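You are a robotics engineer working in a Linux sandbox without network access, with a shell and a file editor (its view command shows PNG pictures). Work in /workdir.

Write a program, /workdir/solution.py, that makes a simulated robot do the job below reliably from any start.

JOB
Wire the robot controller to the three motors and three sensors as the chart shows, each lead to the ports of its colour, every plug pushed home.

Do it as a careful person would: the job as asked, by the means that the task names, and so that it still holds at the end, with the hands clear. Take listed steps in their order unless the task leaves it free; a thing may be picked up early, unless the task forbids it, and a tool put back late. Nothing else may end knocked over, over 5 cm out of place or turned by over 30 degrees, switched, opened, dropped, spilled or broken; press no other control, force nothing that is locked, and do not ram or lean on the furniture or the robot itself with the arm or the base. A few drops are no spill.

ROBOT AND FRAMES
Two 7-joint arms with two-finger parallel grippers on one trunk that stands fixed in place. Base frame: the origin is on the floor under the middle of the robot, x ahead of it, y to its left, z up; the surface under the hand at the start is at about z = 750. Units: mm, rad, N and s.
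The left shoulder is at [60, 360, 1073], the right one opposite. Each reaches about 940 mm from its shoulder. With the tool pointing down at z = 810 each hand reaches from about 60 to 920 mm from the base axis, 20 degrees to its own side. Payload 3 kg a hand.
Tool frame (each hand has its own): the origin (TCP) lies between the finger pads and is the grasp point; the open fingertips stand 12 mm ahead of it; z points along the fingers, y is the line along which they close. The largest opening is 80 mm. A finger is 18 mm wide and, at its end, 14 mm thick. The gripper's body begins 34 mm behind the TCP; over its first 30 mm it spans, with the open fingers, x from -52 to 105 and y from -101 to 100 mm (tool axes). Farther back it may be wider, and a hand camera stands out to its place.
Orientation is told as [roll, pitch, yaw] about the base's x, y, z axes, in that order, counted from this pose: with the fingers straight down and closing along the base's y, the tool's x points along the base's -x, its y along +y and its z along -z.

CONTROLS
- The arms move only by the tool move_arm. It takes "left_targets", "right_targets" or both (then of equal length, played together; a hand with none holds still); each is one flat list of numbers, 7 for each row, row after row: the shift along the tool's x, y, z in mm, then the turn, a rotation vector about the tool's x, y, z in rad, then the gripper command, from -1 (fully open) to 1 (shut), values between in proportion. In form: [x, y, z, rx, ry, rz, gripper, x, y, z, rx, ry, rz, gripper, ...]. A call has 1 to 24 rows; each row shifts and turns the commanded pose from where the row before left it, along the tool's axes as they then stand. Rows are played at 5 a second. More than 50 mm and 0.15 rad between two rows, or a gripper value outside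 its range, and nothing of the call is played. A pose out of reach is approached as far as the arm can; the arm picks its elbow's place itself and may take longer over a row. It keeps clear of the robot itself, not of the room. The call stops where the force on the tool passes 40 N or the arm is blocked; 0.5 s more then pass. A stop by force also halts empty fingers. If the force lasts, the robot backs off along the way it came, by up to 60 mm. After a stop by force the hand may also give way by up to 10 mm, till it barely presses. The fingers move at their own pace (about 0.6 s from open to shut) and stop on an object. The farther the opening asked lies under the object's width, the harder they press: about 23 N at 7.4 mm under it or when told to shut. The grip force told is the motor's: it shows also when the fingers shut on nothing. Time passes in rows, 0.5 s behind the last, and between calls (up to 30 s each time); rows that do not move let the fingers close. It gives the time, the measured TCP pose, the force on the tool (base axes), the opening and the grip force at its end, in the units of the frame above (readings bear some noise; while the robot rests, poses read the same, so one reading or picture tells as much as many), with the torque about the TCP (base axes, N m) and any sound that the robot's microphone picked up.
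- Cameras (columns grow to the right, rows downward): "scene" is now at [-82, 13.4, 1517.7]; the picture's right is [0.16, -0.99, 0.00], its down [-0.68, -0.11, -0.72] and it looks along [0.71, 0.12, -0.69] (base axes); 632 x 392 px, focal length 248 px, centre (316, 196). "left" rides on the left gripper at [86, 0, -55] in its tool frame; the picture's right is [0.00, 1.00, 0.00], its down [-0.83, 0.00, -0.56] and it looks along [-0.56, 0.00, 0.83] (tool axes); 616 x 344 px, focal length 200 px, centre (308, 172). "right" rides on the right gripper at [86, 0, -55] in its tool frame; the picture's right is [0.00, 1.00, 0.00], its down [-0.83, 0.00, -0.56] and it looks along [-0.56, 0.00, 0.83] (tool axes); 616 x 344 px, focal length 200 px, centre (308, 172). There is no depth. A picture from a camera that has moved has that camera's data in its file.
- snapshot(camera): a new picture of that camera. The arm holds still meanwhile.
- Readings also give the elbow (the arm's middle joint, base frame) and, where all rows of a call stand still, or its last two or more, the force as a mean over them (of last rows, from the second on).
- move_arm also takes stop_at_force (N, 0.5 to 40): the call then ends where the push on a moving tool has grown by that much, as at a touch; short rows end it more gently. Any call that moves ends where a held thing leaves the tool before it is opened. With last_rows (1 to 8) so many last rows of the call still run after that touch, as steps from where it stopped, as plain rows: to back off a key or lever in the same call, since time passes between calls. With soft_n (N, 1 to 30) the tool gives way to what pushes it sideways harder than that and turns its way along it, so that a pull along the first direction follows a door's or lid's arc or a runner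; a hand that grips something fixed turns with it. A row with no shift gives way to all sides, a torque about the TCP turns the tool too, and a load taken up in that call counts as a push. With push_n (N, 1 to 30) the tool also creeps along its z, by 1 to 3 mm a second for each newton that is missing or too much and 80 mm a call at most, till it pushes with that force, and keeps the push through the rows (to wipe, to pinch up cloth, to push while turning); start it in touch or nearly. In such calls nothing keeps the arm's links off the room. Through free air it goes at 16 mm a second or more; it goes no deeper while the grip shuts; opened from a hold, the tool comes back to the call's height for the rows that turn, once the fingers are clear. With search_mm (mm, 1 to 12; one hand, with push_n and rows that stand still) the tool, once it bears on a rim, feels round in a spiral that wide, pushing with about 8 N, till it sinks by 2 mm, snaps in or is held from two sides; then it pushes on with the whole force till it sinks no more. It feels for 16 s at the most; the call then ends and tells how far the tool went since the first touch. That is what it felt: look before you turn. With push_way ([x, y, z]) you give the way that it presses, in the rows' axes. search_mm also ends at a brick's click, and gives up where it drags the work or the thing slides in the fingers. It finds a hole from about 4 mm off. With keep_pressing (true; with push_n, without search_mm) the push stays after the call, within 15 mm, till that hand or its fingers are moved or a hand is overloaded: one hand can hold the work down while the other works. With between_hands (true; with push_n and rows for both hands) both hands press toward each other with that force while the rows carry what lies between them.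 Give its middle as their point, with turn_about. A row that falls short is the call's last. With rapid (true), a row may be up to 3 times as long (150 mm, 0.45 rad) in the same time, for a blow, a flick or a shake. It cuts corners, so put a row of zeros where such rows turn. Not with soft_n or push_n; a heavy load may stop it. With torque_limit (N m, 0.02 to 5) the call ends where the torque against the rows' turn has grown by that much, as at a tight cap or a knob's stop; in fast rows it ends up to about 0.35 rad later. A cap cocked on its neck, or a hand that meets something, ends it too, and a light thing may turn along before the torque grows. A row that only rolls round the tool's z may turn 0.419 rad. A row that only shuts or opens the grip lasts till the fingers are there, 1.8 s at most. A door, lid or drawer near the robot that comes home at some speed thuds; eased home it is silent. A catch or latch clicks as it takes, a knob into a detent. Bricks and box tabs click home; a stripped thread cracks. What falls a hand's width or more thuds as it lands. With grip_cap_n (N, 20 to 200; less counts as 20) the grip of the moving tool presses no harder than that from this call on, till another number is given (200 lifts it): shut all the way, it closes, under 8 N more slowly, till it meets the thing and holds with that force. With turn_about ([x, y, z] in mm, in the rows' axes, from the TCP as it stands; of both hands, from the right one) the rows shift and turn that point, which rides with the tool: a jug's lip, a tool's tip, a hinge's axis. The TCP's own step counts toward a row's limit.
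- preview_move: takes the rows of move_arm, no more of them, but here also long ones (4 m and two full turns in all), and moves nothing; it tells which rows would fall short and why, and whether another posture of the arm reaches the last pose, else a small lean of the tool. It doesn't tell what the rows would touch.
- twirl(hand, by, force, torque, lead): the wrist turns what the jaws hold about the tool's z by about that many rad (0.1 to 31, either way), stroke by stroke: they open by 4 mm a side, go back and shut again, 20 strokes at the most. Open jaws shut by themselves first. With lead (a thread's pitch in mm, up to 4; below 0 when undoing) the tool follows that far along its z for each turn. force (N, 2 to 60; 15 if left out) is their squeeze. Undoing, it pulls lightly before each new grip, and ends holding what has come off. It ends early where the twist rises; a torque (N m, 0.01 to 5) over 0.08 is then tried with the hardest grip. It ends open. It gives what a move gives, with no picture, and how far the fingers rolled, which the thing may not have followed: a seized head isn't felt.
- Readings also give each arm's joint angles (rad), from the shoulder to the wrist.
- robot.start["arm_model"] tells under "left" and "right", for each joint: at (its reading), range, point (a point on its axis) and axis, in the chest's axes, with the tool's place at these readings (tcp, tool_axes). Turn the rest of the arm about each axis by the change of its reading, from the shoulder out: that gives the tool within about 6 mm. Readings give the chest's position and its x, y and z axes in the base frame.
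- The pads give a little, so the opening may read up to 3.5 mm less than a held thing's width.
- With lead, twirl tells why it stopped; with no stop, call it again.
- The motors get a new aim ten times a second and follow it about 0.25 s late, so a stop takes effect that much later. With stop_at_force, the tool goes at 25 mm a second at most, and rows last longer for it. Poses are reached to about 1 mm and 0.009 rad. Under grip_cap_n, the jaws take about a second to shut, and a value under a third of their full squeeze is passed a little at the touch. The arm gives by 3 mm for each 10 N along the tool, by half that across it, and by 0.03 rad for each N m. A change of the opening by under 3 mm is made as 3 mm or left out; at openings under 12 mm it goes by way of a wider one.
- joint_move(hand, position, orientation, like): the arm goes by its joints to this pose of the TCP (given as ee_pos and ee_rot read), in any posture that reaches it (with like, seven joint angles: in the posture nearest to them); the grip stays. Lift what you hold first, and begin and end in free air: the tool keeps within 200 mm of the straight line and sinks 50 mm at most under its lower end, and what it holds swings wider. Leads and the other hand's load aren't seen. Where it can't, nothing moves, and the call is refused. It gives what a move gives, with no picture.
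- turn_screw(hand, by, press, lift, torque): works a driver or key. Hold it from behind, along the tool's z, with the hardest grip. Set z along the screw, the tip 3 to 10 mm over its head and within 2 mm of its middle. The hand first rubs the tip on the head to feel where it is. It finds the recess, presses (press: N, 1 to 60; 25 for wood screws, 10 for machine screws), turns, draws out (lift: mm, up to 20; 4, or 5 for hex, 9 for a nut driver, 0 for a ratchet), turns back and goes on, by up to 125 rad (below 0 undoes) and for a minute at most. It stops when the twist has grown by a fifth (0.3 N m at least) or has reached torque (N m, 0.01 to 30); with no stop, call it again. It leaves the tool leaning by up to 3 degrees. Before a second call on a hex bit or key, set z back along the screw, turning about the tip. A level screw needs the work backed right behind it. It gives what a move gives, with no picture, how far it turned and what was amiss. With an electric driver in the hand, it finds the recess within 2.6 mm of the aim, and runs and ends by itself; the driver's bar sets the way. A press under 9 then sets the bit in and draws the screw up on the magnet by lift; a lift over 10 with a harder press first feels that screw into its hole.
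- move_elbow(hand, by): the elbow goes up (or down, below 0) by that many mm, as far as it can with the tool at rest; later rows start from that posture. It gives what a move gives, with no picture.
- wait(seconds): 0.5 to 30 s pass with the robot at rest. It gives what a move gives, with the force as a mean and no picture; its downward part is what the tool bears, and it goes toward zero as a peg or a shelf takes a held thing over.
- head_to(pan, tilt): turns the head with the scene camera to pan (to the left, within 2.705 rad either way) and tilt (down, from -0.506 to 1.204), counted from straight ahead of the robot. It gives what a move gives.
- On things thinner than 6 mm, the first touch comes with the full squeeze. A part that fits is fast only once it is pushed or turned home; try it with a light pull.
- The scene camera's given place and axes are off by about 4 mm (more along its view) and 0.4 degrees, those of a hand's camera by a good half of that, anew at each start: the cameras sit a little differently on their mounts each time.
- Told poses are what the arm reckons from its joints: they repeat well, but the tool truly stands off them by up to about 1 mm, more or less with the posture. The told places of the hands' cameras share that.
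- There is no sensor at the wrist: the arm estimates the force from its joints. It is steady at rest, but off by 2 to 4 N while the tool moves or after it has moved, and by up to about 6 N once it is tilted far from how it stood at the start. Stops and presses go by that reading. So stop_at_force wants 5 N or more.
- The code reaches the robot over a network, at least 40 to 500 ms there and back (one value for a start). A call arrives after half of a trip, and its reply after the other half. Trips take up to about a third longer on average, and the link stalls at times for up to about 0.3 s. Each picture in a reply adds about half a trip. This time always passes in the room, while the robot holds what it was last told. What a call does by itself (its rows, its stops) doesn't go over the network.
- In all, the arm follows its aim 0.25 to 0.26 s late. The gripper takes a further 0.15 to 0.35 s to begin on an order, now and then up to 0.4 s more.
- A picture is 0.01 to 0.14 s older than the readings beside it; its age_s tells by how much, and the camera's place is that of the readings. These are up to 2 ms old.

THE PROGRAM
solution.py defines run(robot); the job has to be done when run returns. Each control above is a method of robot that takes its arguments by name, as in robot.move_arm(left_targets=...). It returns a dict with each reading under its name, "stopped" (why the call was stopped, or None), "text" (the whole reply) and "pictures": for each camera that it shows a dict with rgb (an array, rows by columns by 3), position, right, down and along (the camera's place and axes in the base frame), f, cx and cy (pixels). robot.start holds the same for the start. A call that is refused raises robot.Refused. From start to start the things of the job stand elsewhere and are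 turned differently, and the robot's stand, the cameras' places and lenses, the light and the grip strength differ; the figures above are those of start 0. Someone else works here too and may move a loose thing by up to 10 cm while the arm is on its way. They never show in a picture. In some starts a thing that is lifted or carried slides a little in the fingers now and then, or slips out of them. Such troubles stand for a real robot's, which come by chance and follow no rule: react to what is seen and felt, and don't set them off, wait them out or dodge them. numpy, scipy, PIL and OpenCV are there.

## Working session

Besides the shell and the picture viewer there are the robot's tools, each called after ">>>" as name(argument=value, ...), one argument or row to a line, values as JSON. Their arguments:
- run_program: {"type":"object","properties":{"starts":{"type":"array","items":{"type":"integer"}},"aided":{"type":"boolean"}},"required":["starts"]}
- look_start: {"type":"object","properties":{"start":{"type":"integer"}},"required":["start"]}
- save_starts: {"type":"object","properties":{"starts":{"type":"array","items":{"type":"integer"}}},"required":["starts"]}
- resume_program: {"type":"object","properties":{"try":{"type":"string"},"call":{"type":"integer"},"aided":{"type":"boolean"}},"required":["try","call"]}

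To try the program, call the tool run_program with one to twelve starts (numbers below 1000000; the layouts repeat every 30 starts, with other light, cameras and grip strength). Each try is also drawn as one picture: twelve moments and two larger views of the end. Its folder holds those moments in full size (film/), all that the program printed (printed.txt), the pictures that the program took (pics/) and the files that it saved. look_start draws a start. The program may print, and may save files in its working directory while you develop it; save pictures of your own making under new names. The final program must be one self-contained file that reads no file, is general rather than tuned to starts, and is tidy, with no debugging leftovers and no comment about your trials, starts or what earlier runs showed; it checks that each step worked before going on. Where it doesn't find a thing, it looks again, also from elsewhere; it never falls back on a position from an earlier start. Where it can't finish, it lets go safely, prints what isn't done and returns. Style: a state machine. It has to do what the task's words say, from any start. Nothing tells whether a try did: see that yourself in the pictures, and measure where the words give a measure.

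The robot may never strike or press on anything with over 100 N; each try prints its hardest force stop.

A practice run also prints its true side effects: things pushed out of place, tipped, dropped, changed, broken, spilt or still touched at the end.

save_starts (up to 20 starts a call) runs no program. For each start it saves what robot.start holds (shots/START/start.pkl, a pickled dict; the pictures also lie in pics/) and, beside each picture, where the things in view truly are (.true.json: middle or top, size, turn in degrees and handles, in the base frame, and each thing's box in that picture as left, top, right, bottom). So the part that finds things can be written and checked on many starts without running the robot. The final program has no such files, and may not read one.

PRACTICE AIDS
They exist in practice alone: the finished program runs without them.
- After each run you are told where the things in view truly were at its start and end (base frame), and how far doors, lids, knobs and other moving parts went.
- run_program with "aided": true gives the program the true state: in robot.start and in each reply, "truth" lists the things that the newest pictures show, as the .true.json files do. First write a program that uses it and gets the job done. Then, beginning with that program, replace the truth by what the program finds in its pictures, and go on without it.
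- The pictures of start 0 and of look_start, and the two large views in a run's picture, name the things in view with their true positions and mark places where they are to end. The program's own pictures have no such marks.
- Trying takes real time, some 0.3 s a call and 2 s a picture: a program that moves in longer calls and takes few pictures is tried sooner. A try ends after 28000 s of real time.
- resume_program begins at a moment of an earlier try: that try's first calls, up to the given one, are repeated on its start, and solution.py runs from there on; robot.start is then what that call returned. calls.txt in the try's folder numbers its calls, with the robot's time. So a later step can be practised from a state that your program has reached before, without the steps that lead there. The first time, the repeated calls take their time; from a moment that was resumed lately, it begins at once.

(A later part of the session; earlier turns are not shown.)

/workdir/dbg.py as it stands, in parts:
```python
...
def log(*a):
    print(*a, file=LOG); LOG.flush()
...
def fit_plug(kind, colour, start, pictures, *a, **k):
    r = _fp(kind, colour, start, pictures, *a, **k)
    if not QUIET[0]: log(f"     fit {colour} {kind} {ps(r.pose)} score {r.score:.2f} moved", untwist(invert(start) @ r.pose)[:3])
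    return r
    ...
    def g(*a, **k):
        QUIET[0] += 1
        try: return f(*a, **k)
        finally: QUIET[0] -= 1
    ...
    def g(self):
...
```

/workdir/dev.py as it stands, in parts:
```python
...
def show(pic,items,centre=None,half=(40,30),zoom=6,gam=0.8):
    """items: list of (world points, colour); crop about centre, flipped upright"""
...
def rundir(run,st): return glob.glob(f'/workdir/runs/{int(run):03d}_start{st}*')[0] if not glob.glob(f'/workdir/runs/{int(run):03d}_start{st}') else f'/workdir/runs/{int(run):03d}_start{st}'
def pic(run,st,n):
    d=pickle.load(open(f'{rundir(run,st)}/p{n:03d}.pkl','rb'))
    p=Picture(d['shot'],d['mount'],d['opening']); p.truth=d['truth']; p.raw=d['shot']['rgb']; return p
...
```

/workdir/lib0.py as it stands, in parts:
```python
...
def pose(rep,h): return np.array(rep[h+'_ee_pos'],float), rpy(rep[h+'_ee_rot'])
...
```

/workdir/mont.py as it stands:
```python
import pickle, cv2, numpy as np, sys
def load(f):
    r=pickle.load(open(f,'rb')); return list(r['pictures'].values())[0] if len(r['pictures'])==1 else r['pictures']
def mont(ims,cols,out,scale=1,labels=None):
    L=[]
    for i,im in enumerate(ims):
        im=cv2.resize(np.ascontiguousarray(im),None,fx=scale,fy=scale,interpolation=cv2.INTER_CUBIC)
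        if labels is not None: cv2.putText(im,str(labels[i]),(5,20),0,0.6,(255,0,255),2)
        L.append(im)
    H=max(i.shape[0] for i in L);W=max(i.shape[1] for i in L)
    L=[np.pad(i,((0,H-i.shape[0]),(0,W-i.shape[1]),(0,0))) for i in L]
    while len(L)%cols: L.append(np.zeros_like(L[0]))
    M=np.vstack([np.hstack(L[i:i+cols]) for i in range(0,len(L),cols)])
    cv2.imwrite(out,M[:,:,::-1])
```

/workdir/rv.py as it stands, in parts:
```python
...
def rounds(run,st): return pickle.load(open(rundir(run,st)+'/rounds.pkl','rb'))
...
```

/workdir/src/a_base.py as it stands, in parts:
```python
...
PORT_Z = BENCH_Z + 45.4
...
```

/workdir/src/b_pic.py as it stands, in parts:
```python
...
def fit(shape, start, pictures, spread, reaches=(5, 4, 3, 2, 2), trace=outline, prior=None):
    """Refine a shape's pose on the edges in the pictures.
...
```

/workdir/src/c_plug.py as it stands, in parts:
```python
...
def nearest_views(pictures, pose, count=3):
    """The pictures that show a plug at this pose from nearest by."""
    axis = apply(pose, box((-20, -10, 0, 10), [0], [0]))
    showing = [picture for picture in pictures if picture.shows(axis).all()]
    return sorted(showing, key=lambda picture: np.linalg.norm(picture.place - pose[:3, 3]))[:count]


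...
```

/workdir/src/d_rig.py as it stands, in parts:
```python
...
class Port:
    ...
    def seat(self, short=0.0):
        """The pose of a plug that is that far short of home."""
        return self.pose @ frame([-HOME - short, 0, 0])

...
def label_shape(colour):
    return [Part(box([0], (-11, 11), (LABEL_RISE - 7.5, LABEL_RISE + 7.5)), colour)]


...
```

```bash
cd /workdir; cat src/d_rig.py src/d_z_map.py src/e_arm.py; cat dbg.py; cat dev.py; cat build.sh
```

```text
# ---------------------------------------------------------------- the controller, motors and sensors

LABEL_RISE = 23.2
HOME = 16.0
HOLE = {"motor": box([0], (-6.5, 6.5), (-4.5, 4.5)), "sensor": turned((0, 5.0))}


@dataclass(eq=False)
class Port:
    kind: str
    colour: str
    pose: np.ndarray
    on_controller: bool
    filled: bool = False
    home: bool = False
    presses: int = 0
    short: float = 0.0
    leeway: float = 1.0

    def seat(self, short=0.0):
        """The pose of a plug that is that far short of home."""
        return self.pose @ frame([-HOME - short, 0, 0])

    def check(self, pictures, doubt):
        """See whether a plug is in it, and whether that is still home. doubt: how far these pictures may mislead."""
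        short = plug_in_port(self, pictures)
        self.filled = short is not None
        self.short = short or 0.0
        self.home = self.filled and self.home and short < self.leeway + doubt

    def __str__(self):
        return f"{self.colour} {self.kind} lead at the {'controller' if self.on_controller else self.kind}"


def label_shape(colour):
    return [Part(box([0], (-11, 11), (LABEL_RISE - 7.5, LABEL_RISE + 7.5)), colour)]


def label_spots(pictures, colour):
    """Places of ports whose label would explain a patch of this colour in the pictures."""
    xs, ys = np.arange(560.0, 960.0, 4.0), np.arange(-700.0, 700.0, 2.0)
    heights = PORT_Z + LABEL_RISE + np.array([-11.5, -4.5, 0, 4.5, 11.5])
    grid = np.stack(np.meshgrid(xs, ys, heights, indexing="ij"), -1)
    total, views = 0.0, 0.0
    for picture in pictures:
        amount = picture.amount(colour, grid)
        band, border = amount[..., 1:4].mean(axis=-1), amount[..., [0, 4]].mean(axis=-1)
        inside = np.mean([np.roll(band, k, axis=1) for k in (-4, -3, 3, 4)], axis=0)
        beside = np.mean([np.roll(band, k, axis=1) for k in (-8, 8)], axis=0)
        offset = grid[:, :, 2] - picture.place
        seen = picture.shows(grid[:, :, 2]) & (np.abs(offset[..., 1]) < 1.1 * offset[..., 0])
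        seen = uniform_filter1d(seen.astype(float), 13, axis=1) > 0.99
        total = total + seen * (inside - beside - uniform_filter1d(border, 9, axis=1))
        views = views + seen
    response = cv2.GaussianBlur((total / (views + 0.3)).astype(np.float32), None, 1.0)
    peaks = (response > 0.25) & (response >= cv2.dilate(response, np.ones((15, 15), np.uint8)))
    return [(response[i, j], np.array([xs[i], ys[j], PORT_Z])) for i, j in zip(*np.nonzero(peaks))]


def squareness(pictures, pose):
    """How much darker the corners of a square hole at this port are than its surroundings."""
    shares = []
    for picture in pictures:
        def light(points):
            return picture.read(picture.rgb, picture.project(apply(pose, points))).mean()

        if picture.shows(apply(pose, box([0], (-9, 9), (-7, 7)))).all():
            shares.append((light(box([0], (-3, 3), (-5.5, 5.5))) - light(box([0], (-5.3, 5.3), (-2, 2))))
                          / light(box([0], (-9, 9), (-7, 7))))
    return np.mean(shares) if shares else 0.0


def find_ports(pictures):
    """The twelve ports from left to right, or None unless all are found."""
    spots = {colour: label_spots(pictures, colour) for colour in COLOURS}

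    def along_line(x, slope):
        near = {colour: [spot for spot in spots[colour] if abs(spot[1][0] - x - slope * spot[1][1]) < 14] for colour in COLOURS}
        return [(colour, *spot) for colour in COLOURS for spot in sorted(near[colour], key=lambda s: -s[0])[:4]]

    row = max((along_line(x, slope) for x in np.arange(560, 960, 5) for slope in np.linspace(-0.2, 0.2, 11)),
              key=lambda labels: sum(response for _, response, _ in labels))
    if len(row) < 12:
        return None
    row.sort(key=lambda label: -label[2][1])
    colours, places = [label[0] for label in row], np.array([label[2] for label in row])
    if any(set(colours[first:first + 3]) != set(COLOURS) for first in (0, 3, 6, 9)):
        return None
    for spread in ([5, 3, 0.5], [0.3, 2, 0.5]):
        slope, x = np.polyfit(places[:, 1], places[:, 0], 1)
        starts = [frame([x + slope * y, y, PORT_Z], euler(yaw=-np.arctan(slope))) for y in places[:, 1]]
        poses = [fit(label_shape(colour), start, pictures, spread + [1e-4] * 3, (4, 3, 2)).pose
                 for colour, start in zip(colours, starts)]
        places = np.array([pose[:3, 3] for pose in poses])
    square = np.array([squareness(pictures, pose) for pose in poses])
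    kinds = KINDS if square[:6].sum() > square[6:].sum() else KINDS[::-1]
    return [Port(kinds[index // 6], colour, pose, 3 <= index < 9) for index, (colour, pose) in enumerate(zip(colours, poses))]


def plug_in_port(port, pictures):
    """How far short of home a plug sits in the port, judged against the port's label; None if it is empty."""
    views = nearest_views(pictures, port.seat())
    plug = max((fit_plug(port.kind, port.colour, port.seat(short), views, [3, 2, 1, 0.01, 0.05, 0.05]) for short in (0, 6)),
               key=lambda plug: plug.score)
    if plug.score < 0.2:
        return None
    label = fit(label_shape(port.colour), port.pose, views, [2, 2, 1, 1e-4, 1e-4, 1e-4], (4, 3, 2))
    return -HOME - apply(invert(label.pose), plug.pose[:3, 3])[0]


# ---------------------------------------------------------------- the bench as last seen

CELL = 2.0
LEVELS = BENCH_Z + np.arange(2.5, 52, 3.0)
TRACE_STEP = 6.0


def paint(image, pixels, value):
    """Fill the convex outline of the pixels."""
    cv2.fillConvexPoly(image, cv2.convexHull(np.round(pixels * 8).astype(np.int32)), value, shift=3)


def cable_tints(picture, plugs, panel):
    """A picture's cable colours, and for each pixel the height below which it can't tell of a cable."""
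    red, yellow, blue = map(picture.tint, COLOURS)
    tints = cv2.dilate(np.dstack([red * (yellow < 0.2), yellow, blue]), np.ones((2, 2), np.uint8))
    shade = np.zeros(picture.hidden.shape, np.float32)
    things = [([panel], "blue", np.inf)]
    for plug in plugs:
        parts = [apply(plug.pose, part.points) for part in plug_shape(plug.kind, plug.colour)[1:]]
        things.append((parts, plug.colour, plug.pose[2, 3] + 4))
    for parts, colour, height in things:
        mask = np.zeros_like(picture.hidden)
        for points in parts:
            paint(mask, picture.project(points), 1)
        mask = cv2.dilate(mask, np.ones((5, 5), np.uint8)) > 0
        tints[mask, COLOURS.index(colour)] = 0
        shade[mask] = np.minimum(height, LEVELS[-1] + 1)
    return tints, shade


def in_port(plug, ports):
    return any(distance(plug.pose, port.seat(3)) < 13 for port in ports)


class Scene:
    """The loose plugs and, carved out of several pictures, a map from above of each colour's cables."""

    def __init__(self, pictures, ports):
        face = np.mean([port.pose[0, 3] for port in ports])
        ys = [picture.place[1] for picture in pictures]
        window = (face - 400, face - 8), (min(ys) - 170, max(ys) + 170)
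        self.corner = np.array(window)[:, 0]
        seated = [Plug(port.kind, port.colour, port.seat(), 1.0) for port in ports if port.filled]
        found = gather_plugs(pictures, window)
        sure = seated + [plug for plug in found if plug.score > SURE_SCORE and not in_port(plug, ports)]
        for lead in product(KINDS, COLOURS):
            if sum(plug[:2] == lead for plug in sure) < 2:
                found += hunt_plugs(*lead, pictures, window, sure)
        self.loose = [plug for plug in distinct(found, 0.2) if not in_port(plug, ports)]
        self.plugs = self.loose + seated
        panel = np.vstack([apply(port.pose, box([0], (-28, 28), (-42, 42))) for port in ports if port.on_controller])
        self.cables = self.carve(pictures, window, panel)

    def carve(self, pictures, window, panel):
        """For each colour and cell: the height at which a cable runs there; 0 where there is none."""
        xs, ys = (np.arange(low, high, CELL) for low, high in window)
        points = np.stack(np.meshgrid(xs, ys, LEVELS, indexing="ij"), -1).reshape(-1, 3)
        views, votes = np.zeros(len(points)), np.zeros((len(points), len(COLOURS)))
        for picture in sorted(pictures, key=lambda picture: picture.place[0]):
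            tints, shade = cable_tints(picture, self.plugs, panel)
            pixels = picture.project(points)
            tinted = picture.read(tints, pixels + 0.5) > 0.35
            telling = picture.shows(points) & (points[:, 2] > picture.read(shade, pixels))
            keep = ~telling | tinted.any(axis=1)
            points, views, votes = points[keep], (views + telling)[keep], (votes + tinted * telling[:, None])[keep]
        cables = {}
        for colour, count in zip(COLOURS, votes.T):
            cable = points[(count >= 2) & (count > 0.5 * views)]
            cells = tuple(np.round(self.cells(cable)).astype(int).T)
            heights, number = np.zeros((2, len(xs), len(ys)), np.float32)
            np.add.at(heights, cells, cable[:, 2] - BENCH_Z)
            np.add.at(number, cells, 1)
            cables[colour] = heights / np.maximum(number, 1)
        return cables

    def cells(self, points):
        return (points[..., :2] - self.corner) / CELL

    def read(self, layer, points):
        return Picture.read(layer, self.cells(points)[..., ::-1])

    def trace(self, plug):
        """Points along a plug's cable, from its boot on, for as far as it can be followed."""
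        own = cv2.GaussianBlur(np.sign(self.cables[plug.colour]), None, 1.2)
        crossing = 0.4 * cv2.GaussianBlur(np.sign(sum(self.cables.values())), None, 1.2)
        ground = np.maximum(np.minimum(own, 0.8), crossing)
        paths = apply(plug.pose, [[[BODY[plug.kind][0] - 12, 0, 0]]])
        yaws, scores, bends = np.array([angles(plug.pose)[2] + np.pi]), np.zeros(1), np.linspace(-0.36, 0.36, 7)
        for _ in range(32):
            yaws = (yaws[:, None] + bends).ravel()
            paths = np.repeat(paths, len(bends), axis=0)
            paths = np.concatenate([paths, paths[:, -1:] + TRACE_STEP * direction(yaws)[:, None]], axis=1)
            scores = (scores[:, None] - 2 * bends ** 2).ravel() + self.read(ground, paths[:, -1])
            best = np.argsort(-scores)[:150]
            paths, yaws, scores = paths[best], yaws[best], scores[best]
        return paths[0, :np.argmax(np.cumsum(self.read(own, paths[0]) - 0.15)) + 1]

    def obstacles(self, plug, path):
        """A map of the heights of all but this plug and the stretch of its cable along the path."""
        layer = self.cables[plug.colour].copy()
        line = np.vstack([apply(plug.pose, [NOSE, 0, 0]), path])
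        cv2.polylines(layer, [np.round(self.cells(line)[:, ::-1]).astype(np.int32)], False, 0, 7)
        paint(layer, self.cells(apply(plug.pose, box((-26, 30), (-13, 13), [0])))[:, ::-1], 0)
        layer = np.max([layer] + [self.cables[colour] for colour in COLOURS if colour != plug.colour], axis=0)
        for other in self.plugs:
            if other is not plug:
                for part in plug_shape(other.kind, other.colour)[1:]:
                    paint(layer, self.cells(apply(other.pose, part.points))[:, ::-1], other.pose[2, 3] + 5 - BENCH_Z)
        return layer


# ---------------------------------------------------------------- arms

SHOULDER = np.array([60.0, 360.0, 1073.0])
SHUT, WIDE = 0.0, 80.0
UPRIGHT = [0.0, -0.4, 0.0, 2.3, 0.0, 1.2, 0.0]


class Arm:
    """One arm with its gripper and camera."""

    def __init__(self, robot, side):
        self.robot, self.side = robot, side
        self.sign = 1 if side == "left" else -1
        self.mount = MOUNT
        self.parked = False
        self.heard = ""
        self.pops = 0
        self.read(robot.start)
        self.asked = WIDE

    def read(self, reply):
        self.pose = frame(reply[f"{self.side}_ee_pos"], euler(*reply[f"{self.side}_ee_rot"]) @ FINGERS_DOWN)
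        self.force = np.array(reply[f"{self.side}_contact_force"], float)
        self.opening = reply[f"{self.side}_width"]
        self.joints = np.array(reply[f"{self.side}_joint angles"], float)
        self.stopped = reply["stopped"]
        self.listen(reply)

    def listen(self, reply):
        sounds = " ".join(line for line in reply["text"].splitlines() if line.startswith("heard"))
        self.heard += sounds
        self.pops += sounds.count("pop")

    def take_pops(self):
        """How many plugs were heard to pop out of their ports since this was last asked."""
        pops, self.pops = self.pops, 0
        return pops

    def margin(self, pose):
        """How far the wrist would stay within the arm's reach."""
        reach = pose[:3, 3] - 207 * pose[:3, 2] - SHOULDER * [1, self.sign, 1]
        along = reach @ pose[:3, 2]
        return 719 - np.hypot(along, np.sqrt(reach @ reach - along ** 2) - 88)

    def play(self, rows, **options):
        self.heard = ""
        for first in range(0, len(rows), 24):
            targets = [float(value) for row in rows[first:first + 24] for value in (*row, 1 - min(self.asked, WIDE) / 40)]
            self.read(self.robot.move_arm(**{f"{self.side}_targets": targets}, **options))
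            if self.stopped:
                return False
        return True

    def move(self, *poses, opening=None, step=45.0, touch=None):
        """Go straight through the poses; True if nothing stopped the hand. touch: the force that stops it."""
        self.asked = self.asked if opening is None else opening
        self.parked = False
        rows, here = [], self.pose
        for pose in poses:
            shift, turn = (pose - here)[:3, 3], untwist(invert(here) @ pose)[3:]
            count = int(max(1, np.ceil(np.linalg.norm(shift) / step), np.ceil(np.linalg.norm(turn) / 0.12)))
            for done in range(count):
                axes = here[:3, :3] @ Rotation.from_rotvec(turn * done / count).as_matrix()
                rows.append(np.r_[shift @ axes, turn] / count)
            here = pose
        return self.play(rows, **({} if touch is None else {"stop_at_force": touch}))

    def grip(self, opening):
        self.asked = opening
        self.play([np.zeros(6)] * 2)

    def above(self, height):
        """The present pose, raised to that height if it is lower."""
        return shifted(self.pose, [0, 0, max(0.0, height - self.pose[2, 3])])

    def look(self):
        reply = self.robot.snapshot(camera=self.side)
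        self.listen(reply)
        return Picture(reply["pictures"][self.side], self.mount, self.opening)

    def park(self):
        if not self.parked:
            self.move(self.above(BENCH_Z + 170), hand_pose([450, 480 * self.sign, BENCH_Z + 280]))
            self.parked = True

    def unwind(self):
        """Set an elbow upright that has drifted round, before a joint comes to its end."""
        if abs(self.joints[2]) > 1.3:
            self.park()
            with suppress(self.robot.Refused):
                self.read(self.robot.joint_move(hand=self.side, position=self.pose[:3, 3].tolist(), orientation=[0.0] * 3, like=UPRIGHT))


# ======== dev only
import pickle as _pk, functools as _ft
np.set_printoptions(precision=1, suppress=True, linewidth=220)
LOG = open("log.txt", "w")
def log(*a):
    print(*a, file=LOG); LOG.flush()
def ps(p):
    e = np.degrees(Rotation.from_matrix(p[:3, :3]).as_euler("xyz"))
    return f"({p[0,3]:.1f},{p[1,3]:.1f},{p[2,3]:.1f}|r{e[0]:.0f} p{e[1]:.0f} y{e[2]:.0f})"
def hs(p): return ps(p @ frame(turn=FINGERS_DOWN))
CALL = [0]; LAST = {}; SHOTS = []
_play = Arm.play
def play(self, rows, **o):
    ok = _play(self, rows, **o); CALL[0] += (len(rows) + 23) // 24
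    log(f"     {self.side[0]} {len(rows)}r {o.get('stop_at_force','')} ->", hs(self.pose), "F", self.force, "w", self.opening, "t", LAST.get("time"), "q", self.joints[[0, 1, 2, 4, 6]], self.heard, (self.stopped or "")[:75], LAST.get("extra", ""))
    return ok
Arm.play = play
_read = Arm.read
def read(self, reply):
    h = self.heard; _read(self, reply); LAST["time"] = reply["time"]; h = self.heard[len(h):]
    if "pop" in h or "thud" in h: SEQ.append("(" + h[7:] + ")")
    if "out of reach" in reply["text"] and SEQ[-1:] != ["(reach)"]: SEQ.append("(reach)")
    if "left the tool" in (self.stopped or ""): SEQ.append("(slip)")
    LAST["extra"] = " | ".join(l[:260] for l in reply["text"].splitlines() if not l.startswith(("left_", "right_", "left joints", "right joints", "chest", "head pan", "time", "heard", "stopped", "stops so far")))
Arm.read = read
def look(self):
    r = self.robot.snapshot(camera=self.side); CALL[0] += 1; self.listen(r)
    if "heard" in r["text"]: log("     snapshot", r["text"][:200].replace("\n", " ")); SEQ.append("(snapshot sound)")
    shot = r["pictures"][self.side]
    p = Picture(shot, self.mount, self.opening); p.n = len(SHOTS); p.truth = r.get("truth")
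    SHOTS.append(1)
    _pk.dump(dict(shot=shot, mount=self.mount, opening=self.opening, truth=p.truth), open(f"p{p.n:03d}.pkl", "wb"))
    log(f"     pic {p.n}")
    return p
Arm.look = look
_fp = fit_plug
QUIET = [0]
def fit_plug(kind, colour, start, pictures, *a, **k):
    r = _fp(kind, colour, start, pictures, *a, **k)
    if not QUIET[0]: log(f"     fit {colour} {kind} {ps(r.pose)} score {r.score:.2f} moved", untwist(invert(start) @ r.pose)[:3])
    return r
def _quiet(f):
    def g(*a, **k):
        QUIET[0] += 1
        try: return f(*a, **k)
        finally: QUIET[0] -= 1
    return g
_pip = _quiet(plug_in_port)
SHORT = {}
def plug_in_port(port, pictures):
    r = _pip(port, pictures); SHORT[port] = r; return r
_si = _quiet(Scene.__init__)
def si(self, pictures, ports):
    _si(self, pictures, ports); self.numbers = [p.n for p in pictures]
    log("   filled", "".join("1" if p.filled else "0" for p in ports), "short", [round(float(SHORT[p]), 1) for p in ports if SHORT.get(p) is not None], "pics", [p.n for p in pictures])
    for p in sorted(self.loose, key=lambda p: -p.pose[1, 3]): log(f"   plug {p.colour[0]}{p.kind[0]} {ps(p.pose)} {p.score:.2f}")
Scene.__init__ = si
def pn(port): return f"{port.colour[0]}{port.kind[0]}{'C' if port.on_controller else 'D'}"
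def pl(g):
    rel = invert(resting(g.plug))
    return (f"{pn(g.port)} {g.cost:.2f} {g.arm.side[0]} {hs(g.way[-1])} open {g.opening} back {-apply(rel, g.way[-1][:3, 3])[0]:.0f} land {-apply(rel, g.way[0][:3, 3])[0]:.0f} side {apply(rel, g.way[0][:3, 3])[1]:.0f} skew {np.degrees(heading(g.way[-1]) - angles(g.plug.pose)[2]):.0f} ret {np.linalg.norm(g.retreat):.0f}"
            + ("" if g.goal is None else f" goal {hs(g.goal)}"))
OPT = []
_best = Planner.best
def best(self):
    r = _best(self); OPT.append(pl(r) if r else pn(self.port) + " none"); return r
Planner.best = best
_ta = troubles_ahead
TR = []
def troubles_ahead(planners):
    r = _ta(planners); TR[:] = r; OPT.clear(); return r
SEQ = []; ROUNDS = []
def _wrap(name):
    f = getattr(Wiring, name)
    def g(self):
        log(f"{name.upper()} call {CALL[0]} t {LAST.get('time')}", pl(self.plan) if name == "approach" else pn(self.port) if name == "press" else "")
        if name in ("approach", "press", "finish") and self.scene:
            p = self.plan if name == "approach" else None
            ROUNDS.append(dict(call=CALL[0], name=name, text=pl(p) if p else name, pics=self.scene.numbers, way=p and p.way, opening=p and p.opening, goal=p and p.goal, retreat=p and p.retreat,
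                               plugs=[tuple(q) for q in self.scene.loose], filled=[q.filled for q in self.ports], port=self.port and self.ports.index(self.port), ports=[(q.kind, q.colour, q.pose, q.on_controller) for q in self.ports]))
            _pk.dump(ROUNDS, open("rounds.pkl", "wb"))
        r = f(self)
        if name == "choose":
            for t, o in zip(TR, OPT): log(f"   option {t:.2f} {o}")
            OPT.clear()
        if name == "inspect":
            log("   inspect", [round(float(p.short), 1) if p.filled else None for p in self.ports]); SEQ.append("[" + " ".join(f"{pn(p)}{p.short:.1f}" for p in self.ports if not p.home or p.short > 0.8) + "]")
        if name == "find_rig": log("  ports", [(p.colour[0] + p.kind[0], p.pose[:2, 3].round(1).tolist()) for p in self.ports])
        if name == "approach": SEQ.append(f"{len(ROUNDS) - 1}:" + ("" if self.plan.goal is None else "MV:") + pn(self.port) + ("" if len(self.plan.way) == 1 else "^" if self.plan.way[0][2, 3] > min(w[2, 3] for w in self.plan.way) + 4 else "~"))
        elif name == "press": SEQ.append(f"{len(ROUNDS) - 1}:PRESS:" + pn(self.port))
        elif name not in ("survey", "choose", "calibrate", "find_rig", "inspect"): SEQ.append(name[:3])
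        return r
    setattr(Wiring, name, g)
for _s in State:
    if _s is not State.DONE: _wrap(_s.name.lower())
_unw = Arm.unwind
def unwind(self):
    q = self.joints.copy(); _unw(self)
    if abs(q[2]) > 1.3: CALL[0] += 1; SEQ.append("(unwind)"); log("     unwind", q, self.joints, hs(self.pose))
Arm.unwind = unwind
_sight = Wiring.sight
def sight(self):
    t = _sight(self)
    if t is not None:
        e = untwist(invert(t) @ self.arm.pose @ self.held @ frame([NOSE, 0, 0]))
        log("     sight nose", e[:3], "deg", np.degrees(e[3:]), "port", t[:3, 3], "held", ps(frame(turn=euler(0, -0.314, 0) @ FINGERS_DOWN) @ self.held))
    return t
Wiring.sight = sight
_run = run
def run(robot):
    try: _run(robot)
    finally:
        s = " ".join(SEQ).replace(" gra car ins rel", "+").replace(" gra mov let", ">").replace(" let", "/")
        log(s); print(s)
import glob, pickle, json, numpy as np, cv2
from mont import mont
def src(names=None):
    return ''.join(open(f).read() for f in sorted(glob.glob('/workdir/src/*.py')))
exec(src())
np.set_printoptions(precision=2,suppress=True,linewidth=200)
def show(pic,items,centre=None,half=(40,30),zoom=6,gam=0.8):
    """items: list of (world points, colour); crop about centre, flipped upright"""
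    im=(np.clip(pic.rgb/1.9,0,1)**gam*255).astype(np.uint8)
    if centre is None: x0=y0=0; H,W=im.shape[:2]
    else:
        c=pic.project(centre).astype(int); W,H=2*half[0],2*half[1]
        x0=int(np.clip(c[0]-half[0],0,616-W)); y0=int(np.clip(c[1]-half[1],0,344-H))
    im=cv2.resize(im[y0:y0+H,x0:x0+W],None,fx=zoom,fy=zoom,interpolation=cv2.INTER_CUBIC)
    for X,col in items:
        for q in (pic.project(X).reshape(-1,2)+0.5-[x0,y0])*zoom-0.5:
            cv2.circle(im,tuple(np.round(q).astype(int).tolist()),1 if zoom>2 else 0,col,-1)
    return np.ascontiguousarray(im[::-1,::-1])
def items(shape,pose,pic,trace=None,col=(255,255,255)):
    return [(apply(pose,p),col) for p,n,t in (trace or outline)(shape,pose,pic)]
def survey(st):
    import glob
    d=glob.glob(f'/workdir/runs/010_start{st}/survey.pkl')[0]
    S=pickle.load(open(d,'rb'))
    s0=pickle.load(open(f'/workdir/shots/{st}/start.pkl','rb'))
    mounts={h:find_mount(Picture(s0['pictures'][h],MOUNT,80.0)).pose for h in ('left','right')}
    for s in S: s['P']=Picture(s['pic'],mounts[s['hand']],s['read'][s['hand']+'_width'])
    return S
def tintmap(p):
    im=np.zeros(p.rgb.shape,np.float32)
    for n,c in dict(red=(255,0,0),yellow=(255,255,0),blue=(0,100,255),bench=(0,90,0),black=(120,0,120)).items():
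        im+=p.tint(n)[...,None]*np.array(c)
    im[p.hidden>0]=im[p.hidden>0]*0.5+60
    return np.ascontiguousarray(np.clip(im,0,255).astype(np.uint8)[::-1,::-1])
def rundir(run,st): return glob.glob(f'/workdir/runs/{int(run):03d}_start{st}*')[0] if not glob.glob(f'/workdir/runs/{int(run):03d}_start{st}') else f'/workdir/runs/{int(run):03d}_start{st}'
def pic(run,st,n):
    d=pickle.load(open(f'{rundir(run,st)}/p{n:03d}.pkl','rb'))
    p=Picture(d['shot'],d['mount'],d['opening']); p.truth=d['truth']; p.raw=d['shot']['rgb']; return p
def truth(p,name='plug'):
    t=p.truth['things'] if isinstance(p.truth,dict) else p.truth
    return [(x['name'],x['centre'],x.get('yaw',-90)+90,x.get('tilt')) for x in t if name in x['name']]
import re
def surveys(run,st):
    """list of (call, [pic numbers]) for each SURVEY; and ports"""
    out=[];state=None;ports=None
    for l in open(rundir(run,st)+'/log.txt'):
        m=re.match(r'([A-Z_]+) call (\d+)',l)
        if m:
            state=m.group(1)
            if state=='SURVEY': out.append((int(m.group(2)),[]))
        if l.startswith('  ports'): ports=eval(l[7:])
        m=re.match(r'     pic (\d+)',l)
        if m and state=='SURVEY': out[-1][1].append(int(m.group(1)))
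    C={'r':'red','y':'yellow','b':'blue'};K={'m':'motor','s':'sensor'}
    return out,[Port(K[n[1]],C[n[0]],frame([*xy,PORT_Z]),3<=i<9) for i,(n,xy) in enumerate(ports)]
RGB={'red':(255,40,40),'yellow':(255,230,0),'blue':(60,120,255)}
def mapimg(M,zoom=3,pts=()):
    im=np.zeros(M.cables['red'].shape+(3,),np.float32)+25
    for c in COLOURS:
        t=M.cables[c]; im+=(t>0)[...,None]*np.array(RGB[c])*0.6+(t[...,None]/50)*110
    im=cv2.resize(np.clip(im,0,255).astype(np.uint8),None,fx=zoom,fy=zoom,interpolation=cv2.INTER_NEAREST)
    px=lambda X:((M.cells(np.asarray(X))+0.5)*zoom)[...,::-1].round().astype(np.int32)
    for p in M.plugs:
        for part in plug_shape(p.kind,p.colour)[1:]:
            cv2.polylines(im,[cv2.convexHull(px(apply(p.pose,part.points)))],True,RGB[p.colour],1)
    for X,col in pts:
        for q in px(X).reshape(-1,2): cv2.circle(im,tuple(q.tolist()),1,col,-1)
    return np.ascontiguousarray(im[::-1,::-1])
def survey_run(st): return 15 if st<12 else 16 if st<24 else 17
def mosaic(P,face,yc,Z=1.0,half=620,depth=400,z=753.0):
    xs=np.arange(face+40,face-depth,-1/Z); ys=np.arange(yc+half,yc-half,-1/Z)
    G=np.stack(np.meshgrid(xs,ys,[z],indexing='ij'),-1)[:,:,0]
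    out=np.zeros(G.shape,np.float32); W=np.zeros(G.shape[:2])+1e-30
    for p in P:
        d=np.linalg.norm((G-p.place-[-0,0,0])[...,:2],axis=-1)
        w=p.shows(G)*np.exp(-d/8)
        out+=w[...,None]*cv2.remap(p.rgb,p.project(G).astype(np.float32),None,cv2.INTER_CUBIC); W+=w
    im=(np.clip(out/W[...,None]/1.9,0,1)**0.8*255).astype(np.uint8)
    return np.ascontiguousarray(im),(lambda X:np.round(np.stack([(ys[0]-np.asarray(X)[...,1])*Z,(xs[0]-np.asarray(X)[...,0])*Z],-1)).astype(np.int32))
#!/bin/bash
# build.sh [dev|final] [extra files]
cd /workdir
if [ "$1" = final ]; then cat src/*.py > solution.py; else shift; cat src/*.py dbg.py "$@" > solution.py; fi
python -m py_compile solution.py && wc -l solution.py
```

```bash
cd /workdir; cat t19.py; echo ------; cat tp.py; echo -----; grep -h "inspect" runs/025_*/log.txt; for d in runs/025_*; do echo $d $(grep -h "^  ports" $d/log.txt | grep -o "'[ryb][ms]'" | tr -d "'" | tr '\n' ' '); done
```

```text
from dev import *
for st in (0,2,4,5,12,13,17,18,22,24,25,28):
    s0=pickle.load(open(f'/workdir/shots/{st}/start.pkl','rb'))
    out=[]
    for h,ns in (('right',(0,1)),('left',(2,3))):
        f=find_mount(Picture(s0['pictures'][h],MOUNT,80.0)); o=f'{h[0]} {f.support:.2f}'
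        for n in ns:
            d=pickle.load(open(f'{rundir(19,st)}/p{n:03d}.pkl','rb'))
            g=find_mount(Picture(d['shot'],MOUNT,d['opening'])); e=untwist(invert(f.pose)@g.pose)
            o+=f' | {g.support:.2f} {np.linalg.norm(e[:3]):.2f}mm {np.degrees(np.linalg.norm(e[3:])):.2f}deg'
        out.append(o)
    print(st,'   ||   '.join(out))
------
import sys,pickle,glob
# tp.py run start name-substring : true poses over time of the plugs at port height with that name (only changes)
run,st,name=sys.argv[1:4]
d=(glob.glob(f'runs/{int(run):03d}_start{st}') or glob.glob(f'runs/{int(run):03d}_start{st}_*'))[0]
last={}
for f in sorted(glob.glob(d+'/p[0-9]*.pkl')):
    t=pickle.load(open(f,'rb'))['truth']
    for x in t or []:
        if name in x['name'] and 'plug' in x['name'] and abs(x['centre'][2]-795)<4:
            v=(tuple(int(c) for c in x['centre']),x.get('yaw'),x.get('tilt')); key=(x['name'],round(x['centre'][1]/30))
            if last.get(key)!=v: print(f[-7:-4],x['name'],*v)
            last[key]=v
-----
   inspect [-0.3, 0.1, -0.1, -1.3, -0.5, -0.3, -1.6, -1.0, -1.3, -0.9, -1.0, -0.9]
   inspect [0.3, 0.7, 0.1, -1.1, -0.1, -0.6, -1.7, -1.0, -1.4, -0.2, 0.7, -0.5]
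   inspect [-0.0, 0.5, 1.9, 0.2, -0.6, -0.8, -1.7, -1.0, -1.6, -0.1, -0.9, -0.6]
   inspect [-0.3, 0.5, 0.4, 0.4, -0.1, -0.5, -1.7, -1.1, -1.3, -0.2, -0.5, -0.4]
   inspect [-0.6, -0.1, -0.4, -1.1, -0.1, -0.7, -1.4, -0.9, -1.5, -0.2, -0.8, -0.6]
   inspect [-0.5, -0.0, -0.2, -1.0, 1.0, -0.7, -1.6, -1.1, -1.5, -0.6, -0.6, -0.3]
   inspect [-0.0, 0.6, -0.0, -1.7, -0.7, -0.7, -2.0, -1.4, -1.2, -0.3, -0.7, -0.5]
   inspect [-0.2, 0.4, -0.0, -1.5, -0.6, -0.8, -1.3, -1.0, -0.7, -0.3, -0.9, -0.1]
   inspect [-0.5, -0.2, -0.4, 0.1, 1.1, -1.0, -1.5, -1.1, -1.6, -0.6, -1.0, -1.0]
   inspect [-0.5, -0.1, -0.5, -1.2, -0.5, -0.6, -1.8, -1.1, -1.3, -1.0, -0.9, -1.1]
   inspect [-0.1, -0.0, 1.0, -1.5, -0.7, -0.7, -1.1, -1.0, -1.0, -0.5, -0.4, -0.8]
   inspect [-0.5, 0.5, 0.4, -1.8, -2.1, -0.5, -1.3, -1.2, -1.7, -0.4, -0.6, -0.9]
   inspect [-0.1, 0.2, 0.9, -0.9, -0.2, 1.4, -1.7, -1.3, -1.7, -0.7, -0.0, -1.1]
runs/025_start31 rm ym bm rm ym bm rs ys bs ys rs bs
runs/025_start33 rm ym bm rm ym bm rs ys bs ys rs bs
runs/025_start36 rm ym bm rm ym bm rs ys bs ys rs bs
runs/025_start37 rm ym bm rm ym bm rs ys bs ys rs bs
runs/025_start38 rm ym bm rm ym bm rs ys bs ys rs bs
runs/025_start39 rm ym bm rm ym bm rs ys bs ys rs bs
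runs/025_start40 rm ym bm rm ym bm rs ys bs ys rs bs
runs/025_start41 rm ym bm rm ym bm rs ys bs ys rs bs
runs/025_start44 rm ym bm rm ym bm rs ys bs ys rs bs
runs/025_start45 rm ym bm rm ym bm rs ys bs ys rs bs
runs/025_start46 rm ym bm rm ym bm rs ys bs ys rs bs
runs/025_start49 rm ym bm rm ym bm rs ys bs ys rs bs
```

```bash
cd /workdir; cat > insp.py <<'EOF'
from dev import *
def inspections(run,st):
    out=[];state=None
    for l in open(rundir(run,st)+'/log.txt'):
        m=re.match(r'([A-Z_]+) call (\d+)',l)
        if m:
            state=m.group(1)
            if state=='INSPECT': out.append([])
        m=re.match(r'     pic (\d+)',l)
        if m and state=='INSPECT': out[-1].append(int(m.group(1)))
    return out
def ports_of(run,st):
    R=pickle.load(open(rundir(run,st)+'/rounds.pkl','rb'))
    return [Port(*q) for q in R[0]['ports']]
def true_short(P,port):
    c=[x for p in P for x in (p.truth or []) if 'plug' in x['name'] and port.colour in x['name'] and port.kind in x['name'] and abs(x['centre'][1]-port.pose[1,3])<8 and abs(x['centre'][2]-795)<4]
    return c[-1] if c else None
EOF
cat > t20.py <<'EOF'
from insp import *
rows=[]
for st in (31,33,36,37,38,39,40,41,44,45,46,49):
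    for ns in inspections(25,st):
        P=[pic(25,st,n) for n in ns]; ports=ports_of(25,st)
        t=[true_short(P,p) for p in ports]
        print(st,[x and round(x['centre'][0],1) for x in t], np.round([p.pose[0,3]-16 for p in ports],1))
print(t[0])
EOF
python t20.py
```

```text
31 [780.0, 780.0, 780.0, 780.0, 780.0, 780.0, 780.0, 780.0, None, 780.0, 780.0, None] [775.4 775.7 776.  776.3 776.4 776.5 776.6 776.8 776.9 777.2 777.4 777.7]
33 [730.0, 730.0, 730.0, 730.0, 730.0, 730.0, 730.0, 730.0, None, 730.0, 729.0, None] [728.3 728.4 728.4 728.3 728.3 728.3 728.3 728.3 728.3 728.2 728.2 728.3]
36 [680.0, 680.0, 678.0, 678.0, 680.0, 680.0, 680.0, 680.0, None, 680.0, 680.0, None] [677.9 678.  678.2 678.2 678.2 678.2 678.2 678.2 678.2 678.4 678.3 678.5]
36 [680.0, 680.0, 680.0, 678.0, 680.0, 680.0, 680.0, 680.0, None, 680.0, 680.0, None] [677.9 678.  678.2 678.2 678.2 678.2 678.2 678.2 678.2 678.4 678.3 678.5]
37 [780.0, 780.0, 780.0, 780.0, 780.0, 780.0, 780.0, 780.0, None, 780.0, 780.0, None] [779.7 780.  780.1 780.4 780.4 780.5 780.7 780.7 780.8 781.1 781.2 781.4]
38 [730.0, 730.0, 730.0, 730.0, 729.0, 730.0, 730.0, 730.0, None, 730.0, 730.0, None] [725.1 725.5 725.7 726.1 726.3 726.4 726.4 726.6 726.7 727.1 727.3 727.5]
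39 [730.0, 730.0, 730.0, 730.0, 730.0, 730.0, 730.0, 730.0, None, 730.0, 730.0, None] [725.9 726.3 726.6 727.1 727.3 727.4 727.5 727.7 727.8 728.4 728.7 729.1]
40 [730.0, 730.0, 730.0, 730.0, 730.0, 730.0, 730.0, 730.0, None, 730.0, 730.0, None] [727.5 727.6 727.7 727.8 727.7 727.8 727.9 727.9 728.  728.3 728.4 728.5]
41 [780.0, 780.0, 780.0, 780.0, 779.0, 780.0, 780.0, 780.0, 780.0, 780.0, 780.0, None] [778.3 778.4 778.4 778.5 778.4 778.5 778.5 778.5 778.6 778.7 778.7 778.8]
41 [780.0, 780.0, 780.0, 780.0, 780.0, 780.0, 780.0, 780.0, 780.0, 780.0, 780.0, None] [778.3 778.4 778.4 778.5 778.4 778.5 778.5 778.5 778.6 778.7 778.7 778.8]
45 [680.0, 680.0, 679.0, 680.0, 680.0, 680.0, 680.0, 680.0, None, 680.0, 680.0, None] [678.7 678.8 679.  679.2 679.2 679.4 679.4 679.5 679.5 679.6 679.7 679.8]
46 [780.0, 780.0, 779.0, 780.0, 780.0, 780.0, 780.0, 780.0, None, 780.0, 780.0, None] [780.2 780.  779.7 779.3 779.2 779.1 778.9 778.8 778.7 778.2 778.  777.7]
49 [780.0, 780.0, 779.0, 780.0, 780.0, 778.0, 780.0, 780.0, None, 780.0, 779.0, None] [777.9 777.9 777.8 777.7 777.7 777.6 777.6 777.6 777.6 777.6 777.6 777.5]
{'name': 'red motor plug', 'centre': [780.0, 245.0, 795.0], 'size': [18.0, 15.0, 50.0], 'yaw': -89.0, 'tilt': 90, 'foot_top_z': [787.0, 803.0]}
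```

```bash
cd /workdir; cat > t20.py <<'EOF'
from insp import *
L=[];G=[]
D=[]
for st in (31,33,36,37,38,39,40,41,45,46,49):
    for ns in inspections(25,st):
        P=[pic(25,st,n) for n in ns]; ports=ports_of(25,st)
        t=[true_short(P,p) for p in ports]
        face=max(x['centre'][0] for x in t if x)+16
        l=[];g=[]
        for p,x in zip(ports,t):
            views=nearest_views(P,p.seat())
            lab=fit(label_shape(p.colour),p.pose,views,[4,4,4,1e-4,1e-4,1e-4],(4,3,2,2))
            plug=fit_plug(p.kind,p.colour,p.seat(),views,[4,4,4,0.01,0.05,0.05],(4,3,2,2))
            l.append(lab.pose[:3,3]-[face,0,PORT_Z]); g.append(plug.pose[:3,3]-[x['centre'][0] if x else face-16,0,PORT_Z])
        L.append(l);G.append(g)
L=np.array(L);G=np.array(G)
for n,A in (('label',L),('plug',G),('diff',G-L)):
    print(n,'x',np.median(A[...,0],0),'\n    sd',A[...,0].std(0)); print(n,'z',np.median(A[...,2],0),'\n    sd',A[...,2].std(0))
P=[pic(25,36,n) for n in inspections(25,36)[0]]; ports=ports_of(25,36)
ims=[]
for i in (0,2,3,4,6,9):
    p=ports[i]; v=nearest_views(P,p.seat())[0]
    ims.append(show(v,[],p.pose[:3,3]+[-5,0,8],(36,45),5))
cv2.imwrite('v/a.png',np.vstack([np.hstack(ims[:3]),np.hstack(ims[3:])])[...,::-1])
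EOF
python t20.py
```

```text
label x [-1.25 -0.42 -1.16 -2.07 -1.33 -1.67 -1.99 -1.39 -1.57 -1.   -1.08 -0.75] 
    sd [0.71 0.72 0.8  1.25 1.35 0.9  0.59 0.99 0.97 0.46 0.83 0.63]
label z [-0.91 -1.04 -0.7  -0.06 -0.6  -0.31  0.1  -0.45 -0.2  -0.66 -0.68 -0.9 ] 
    sd [0.49 0.53 0.38 0.69 0.6  0.52 0.48 0.62 0.61 0.48 0.55 0.48]
plug x [-0.97 -0.95 -0.94 -0.45 -0.78 -0.97 -0.47 -0.37 -0.21 -0.68 -0.21 -0.02] 
    sd [0.79 0.73 0.95 1.09 1.24 0.87 0.54 0.91 0.9  0.43 0.74 0.72]
plug z [-0.58 -0.62 -0.53 -0.54 -0.75 -0.33  0.06 -0.4  -0.6  -0.65 -0.63 -0.81] 
    sd [0.54 0.53 0.56 0.69 0.67 0.43 0.57 0.76 0.74 0.34 0.63 0.62]
diff x [ 0.19 -0.33  0.05  1.35  0.23  0.73  1.69  1.07  1.39  0.29  0.75  0.6 ] 
    sd [0.31 0.33 0.3  0.55 0.28 0.21 0.22 0.15 0.28 0.28 0.26 0.32]
diff z [ 0.32  0.47  0.05 -0.63  0.12 -0.08 -0.09  0.07 -0.28  0.13 -0.01 -0.07] 
    sd [0.34 0.27 0.6  0.37 0.42 0.22 0.51 0.25 0.34 0.3  0.21 0.31]
```

View /workdir/v/a.png

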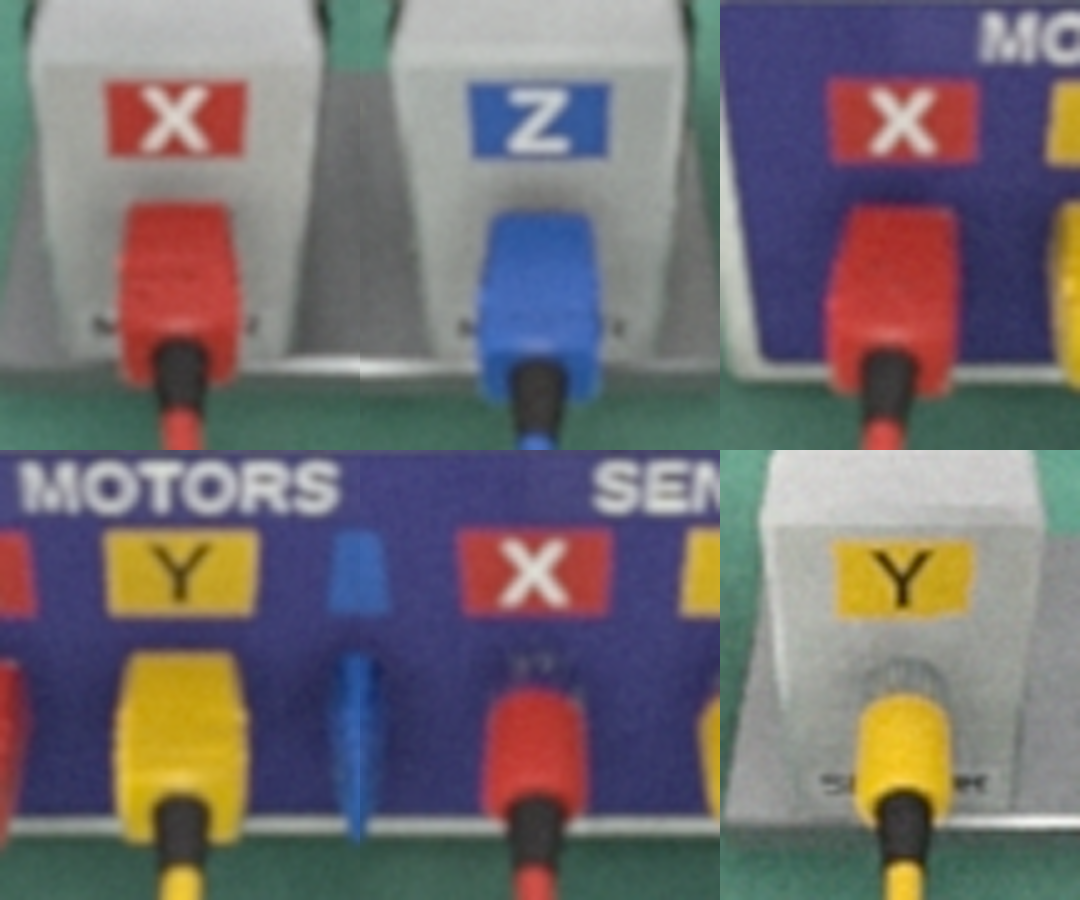

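```bash
cd /workdir; tail -1 runs/025_start49/log.txt; tail -1 runs/025_start44/log.txt; cat rv.py; python rv.py 25:49:0-11 -c 3 -z 0.55
```

```text
0:bmC+ 1:rmD+ 2:ysD+ 3:rmC+ 4:ymC+ 5:ymD+ 6:bsD+ 7:bmD~+ 8:rsC~+ 9:bsC+ 10:MV:rsD~> 11:MV:rsD~> 12:rsD^ gra/ 13:MV:rsD~> 14:MV:rsD~> 15:MV:ysC~> 16:rsD^ gra car put/ 17:PRESS:bmD rel 18:PRESS:bmC rel 19:rsD~+ 20:MV:ysC^> 21:MV:ysC gra (pop) mov/ 22:MV:bmD> 23:MV:ysC^> 24:ysC+ 25:bmD+ [bmD0.9 bmC1.4] fin
0:bsC+ 1:ymD+ 2:bsD+ 3:ysD+ 4:MV:ysC> 5:rmD gra (slip) car put/ 6:bmC+ 7:PRESS:bsD rel 8:MV:ysC^> 9:ymC+ 10:bmD+ 11:MV:rsD> 12:rmC+ 13:rmD+ 14:ysC+ 15:rsC~ gra/ 16:rsC~ gra/ 17:rsC~ (thud, thud) gra/ (unwind) fin
# rv.py RUN:START:a-b,c ... [-c cols -z zoom -h half -d depth]: rounds with plan (new format)
import sys
from dev import *
from t14 import draw
a=sys.argv[1:]; O={'-c':4,'-z':0.85,'-h':230,'-d':290}
for k in O:
    if k in a: i=a.index(k); O[k]=float(a[i+1]); del a[i:i+2]
def rounds(run,st): return pickle.load(open(rundir(run,st)+'/rounds.pkl','rb'))
if __name__=='__main__':
    ims=[];lab=[]
    for spec in a:
        run,st,ks=spec.split(':'); R=rounds(run,st); K=[]
        for k in ks.split(','): K+=list(range(int(k.split('-')[0]),int(k.split('-')[1])+1)) if '-' in k else [int(k)]
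        y0=None
        for k in K:
            if k>=len(R): break
            r=R[k]; face=r['ports'][0][2][0,3]; yc=np.mean([p[2][1,3] for p in r['ports']])
            y=r['way'][-1][1,3] if r['way'] else r['ports'][r['port']][2][1,3] if y0 is None else y0
            if O['-h']>400: y=yc
            y0=y
            P=[pic(run,st,n) for n in r['pics']]
            if O['-h']<=400: P=[min(P,key=lambda p:abs(p.place[1]-y)+0.8*(p.place[0]-face))]; y=np.clip(y,P[0].place[1]-40,P[0].place[1]+40)
            im,px=mosaic(P,face,y,O['-z'],half=O['-h'],depth=O['-d'])
            if r['way']: draw(im,px,r['way'],r['opening'],r['goal'],r['retreat'])
            ims.append(im); lab.append(f"{st}:{k} {' '.join(r['text'].split()[:3])} c{r['call']}")
    mont(ims,int(O['-c']),'v/a.png',1,lab)
```

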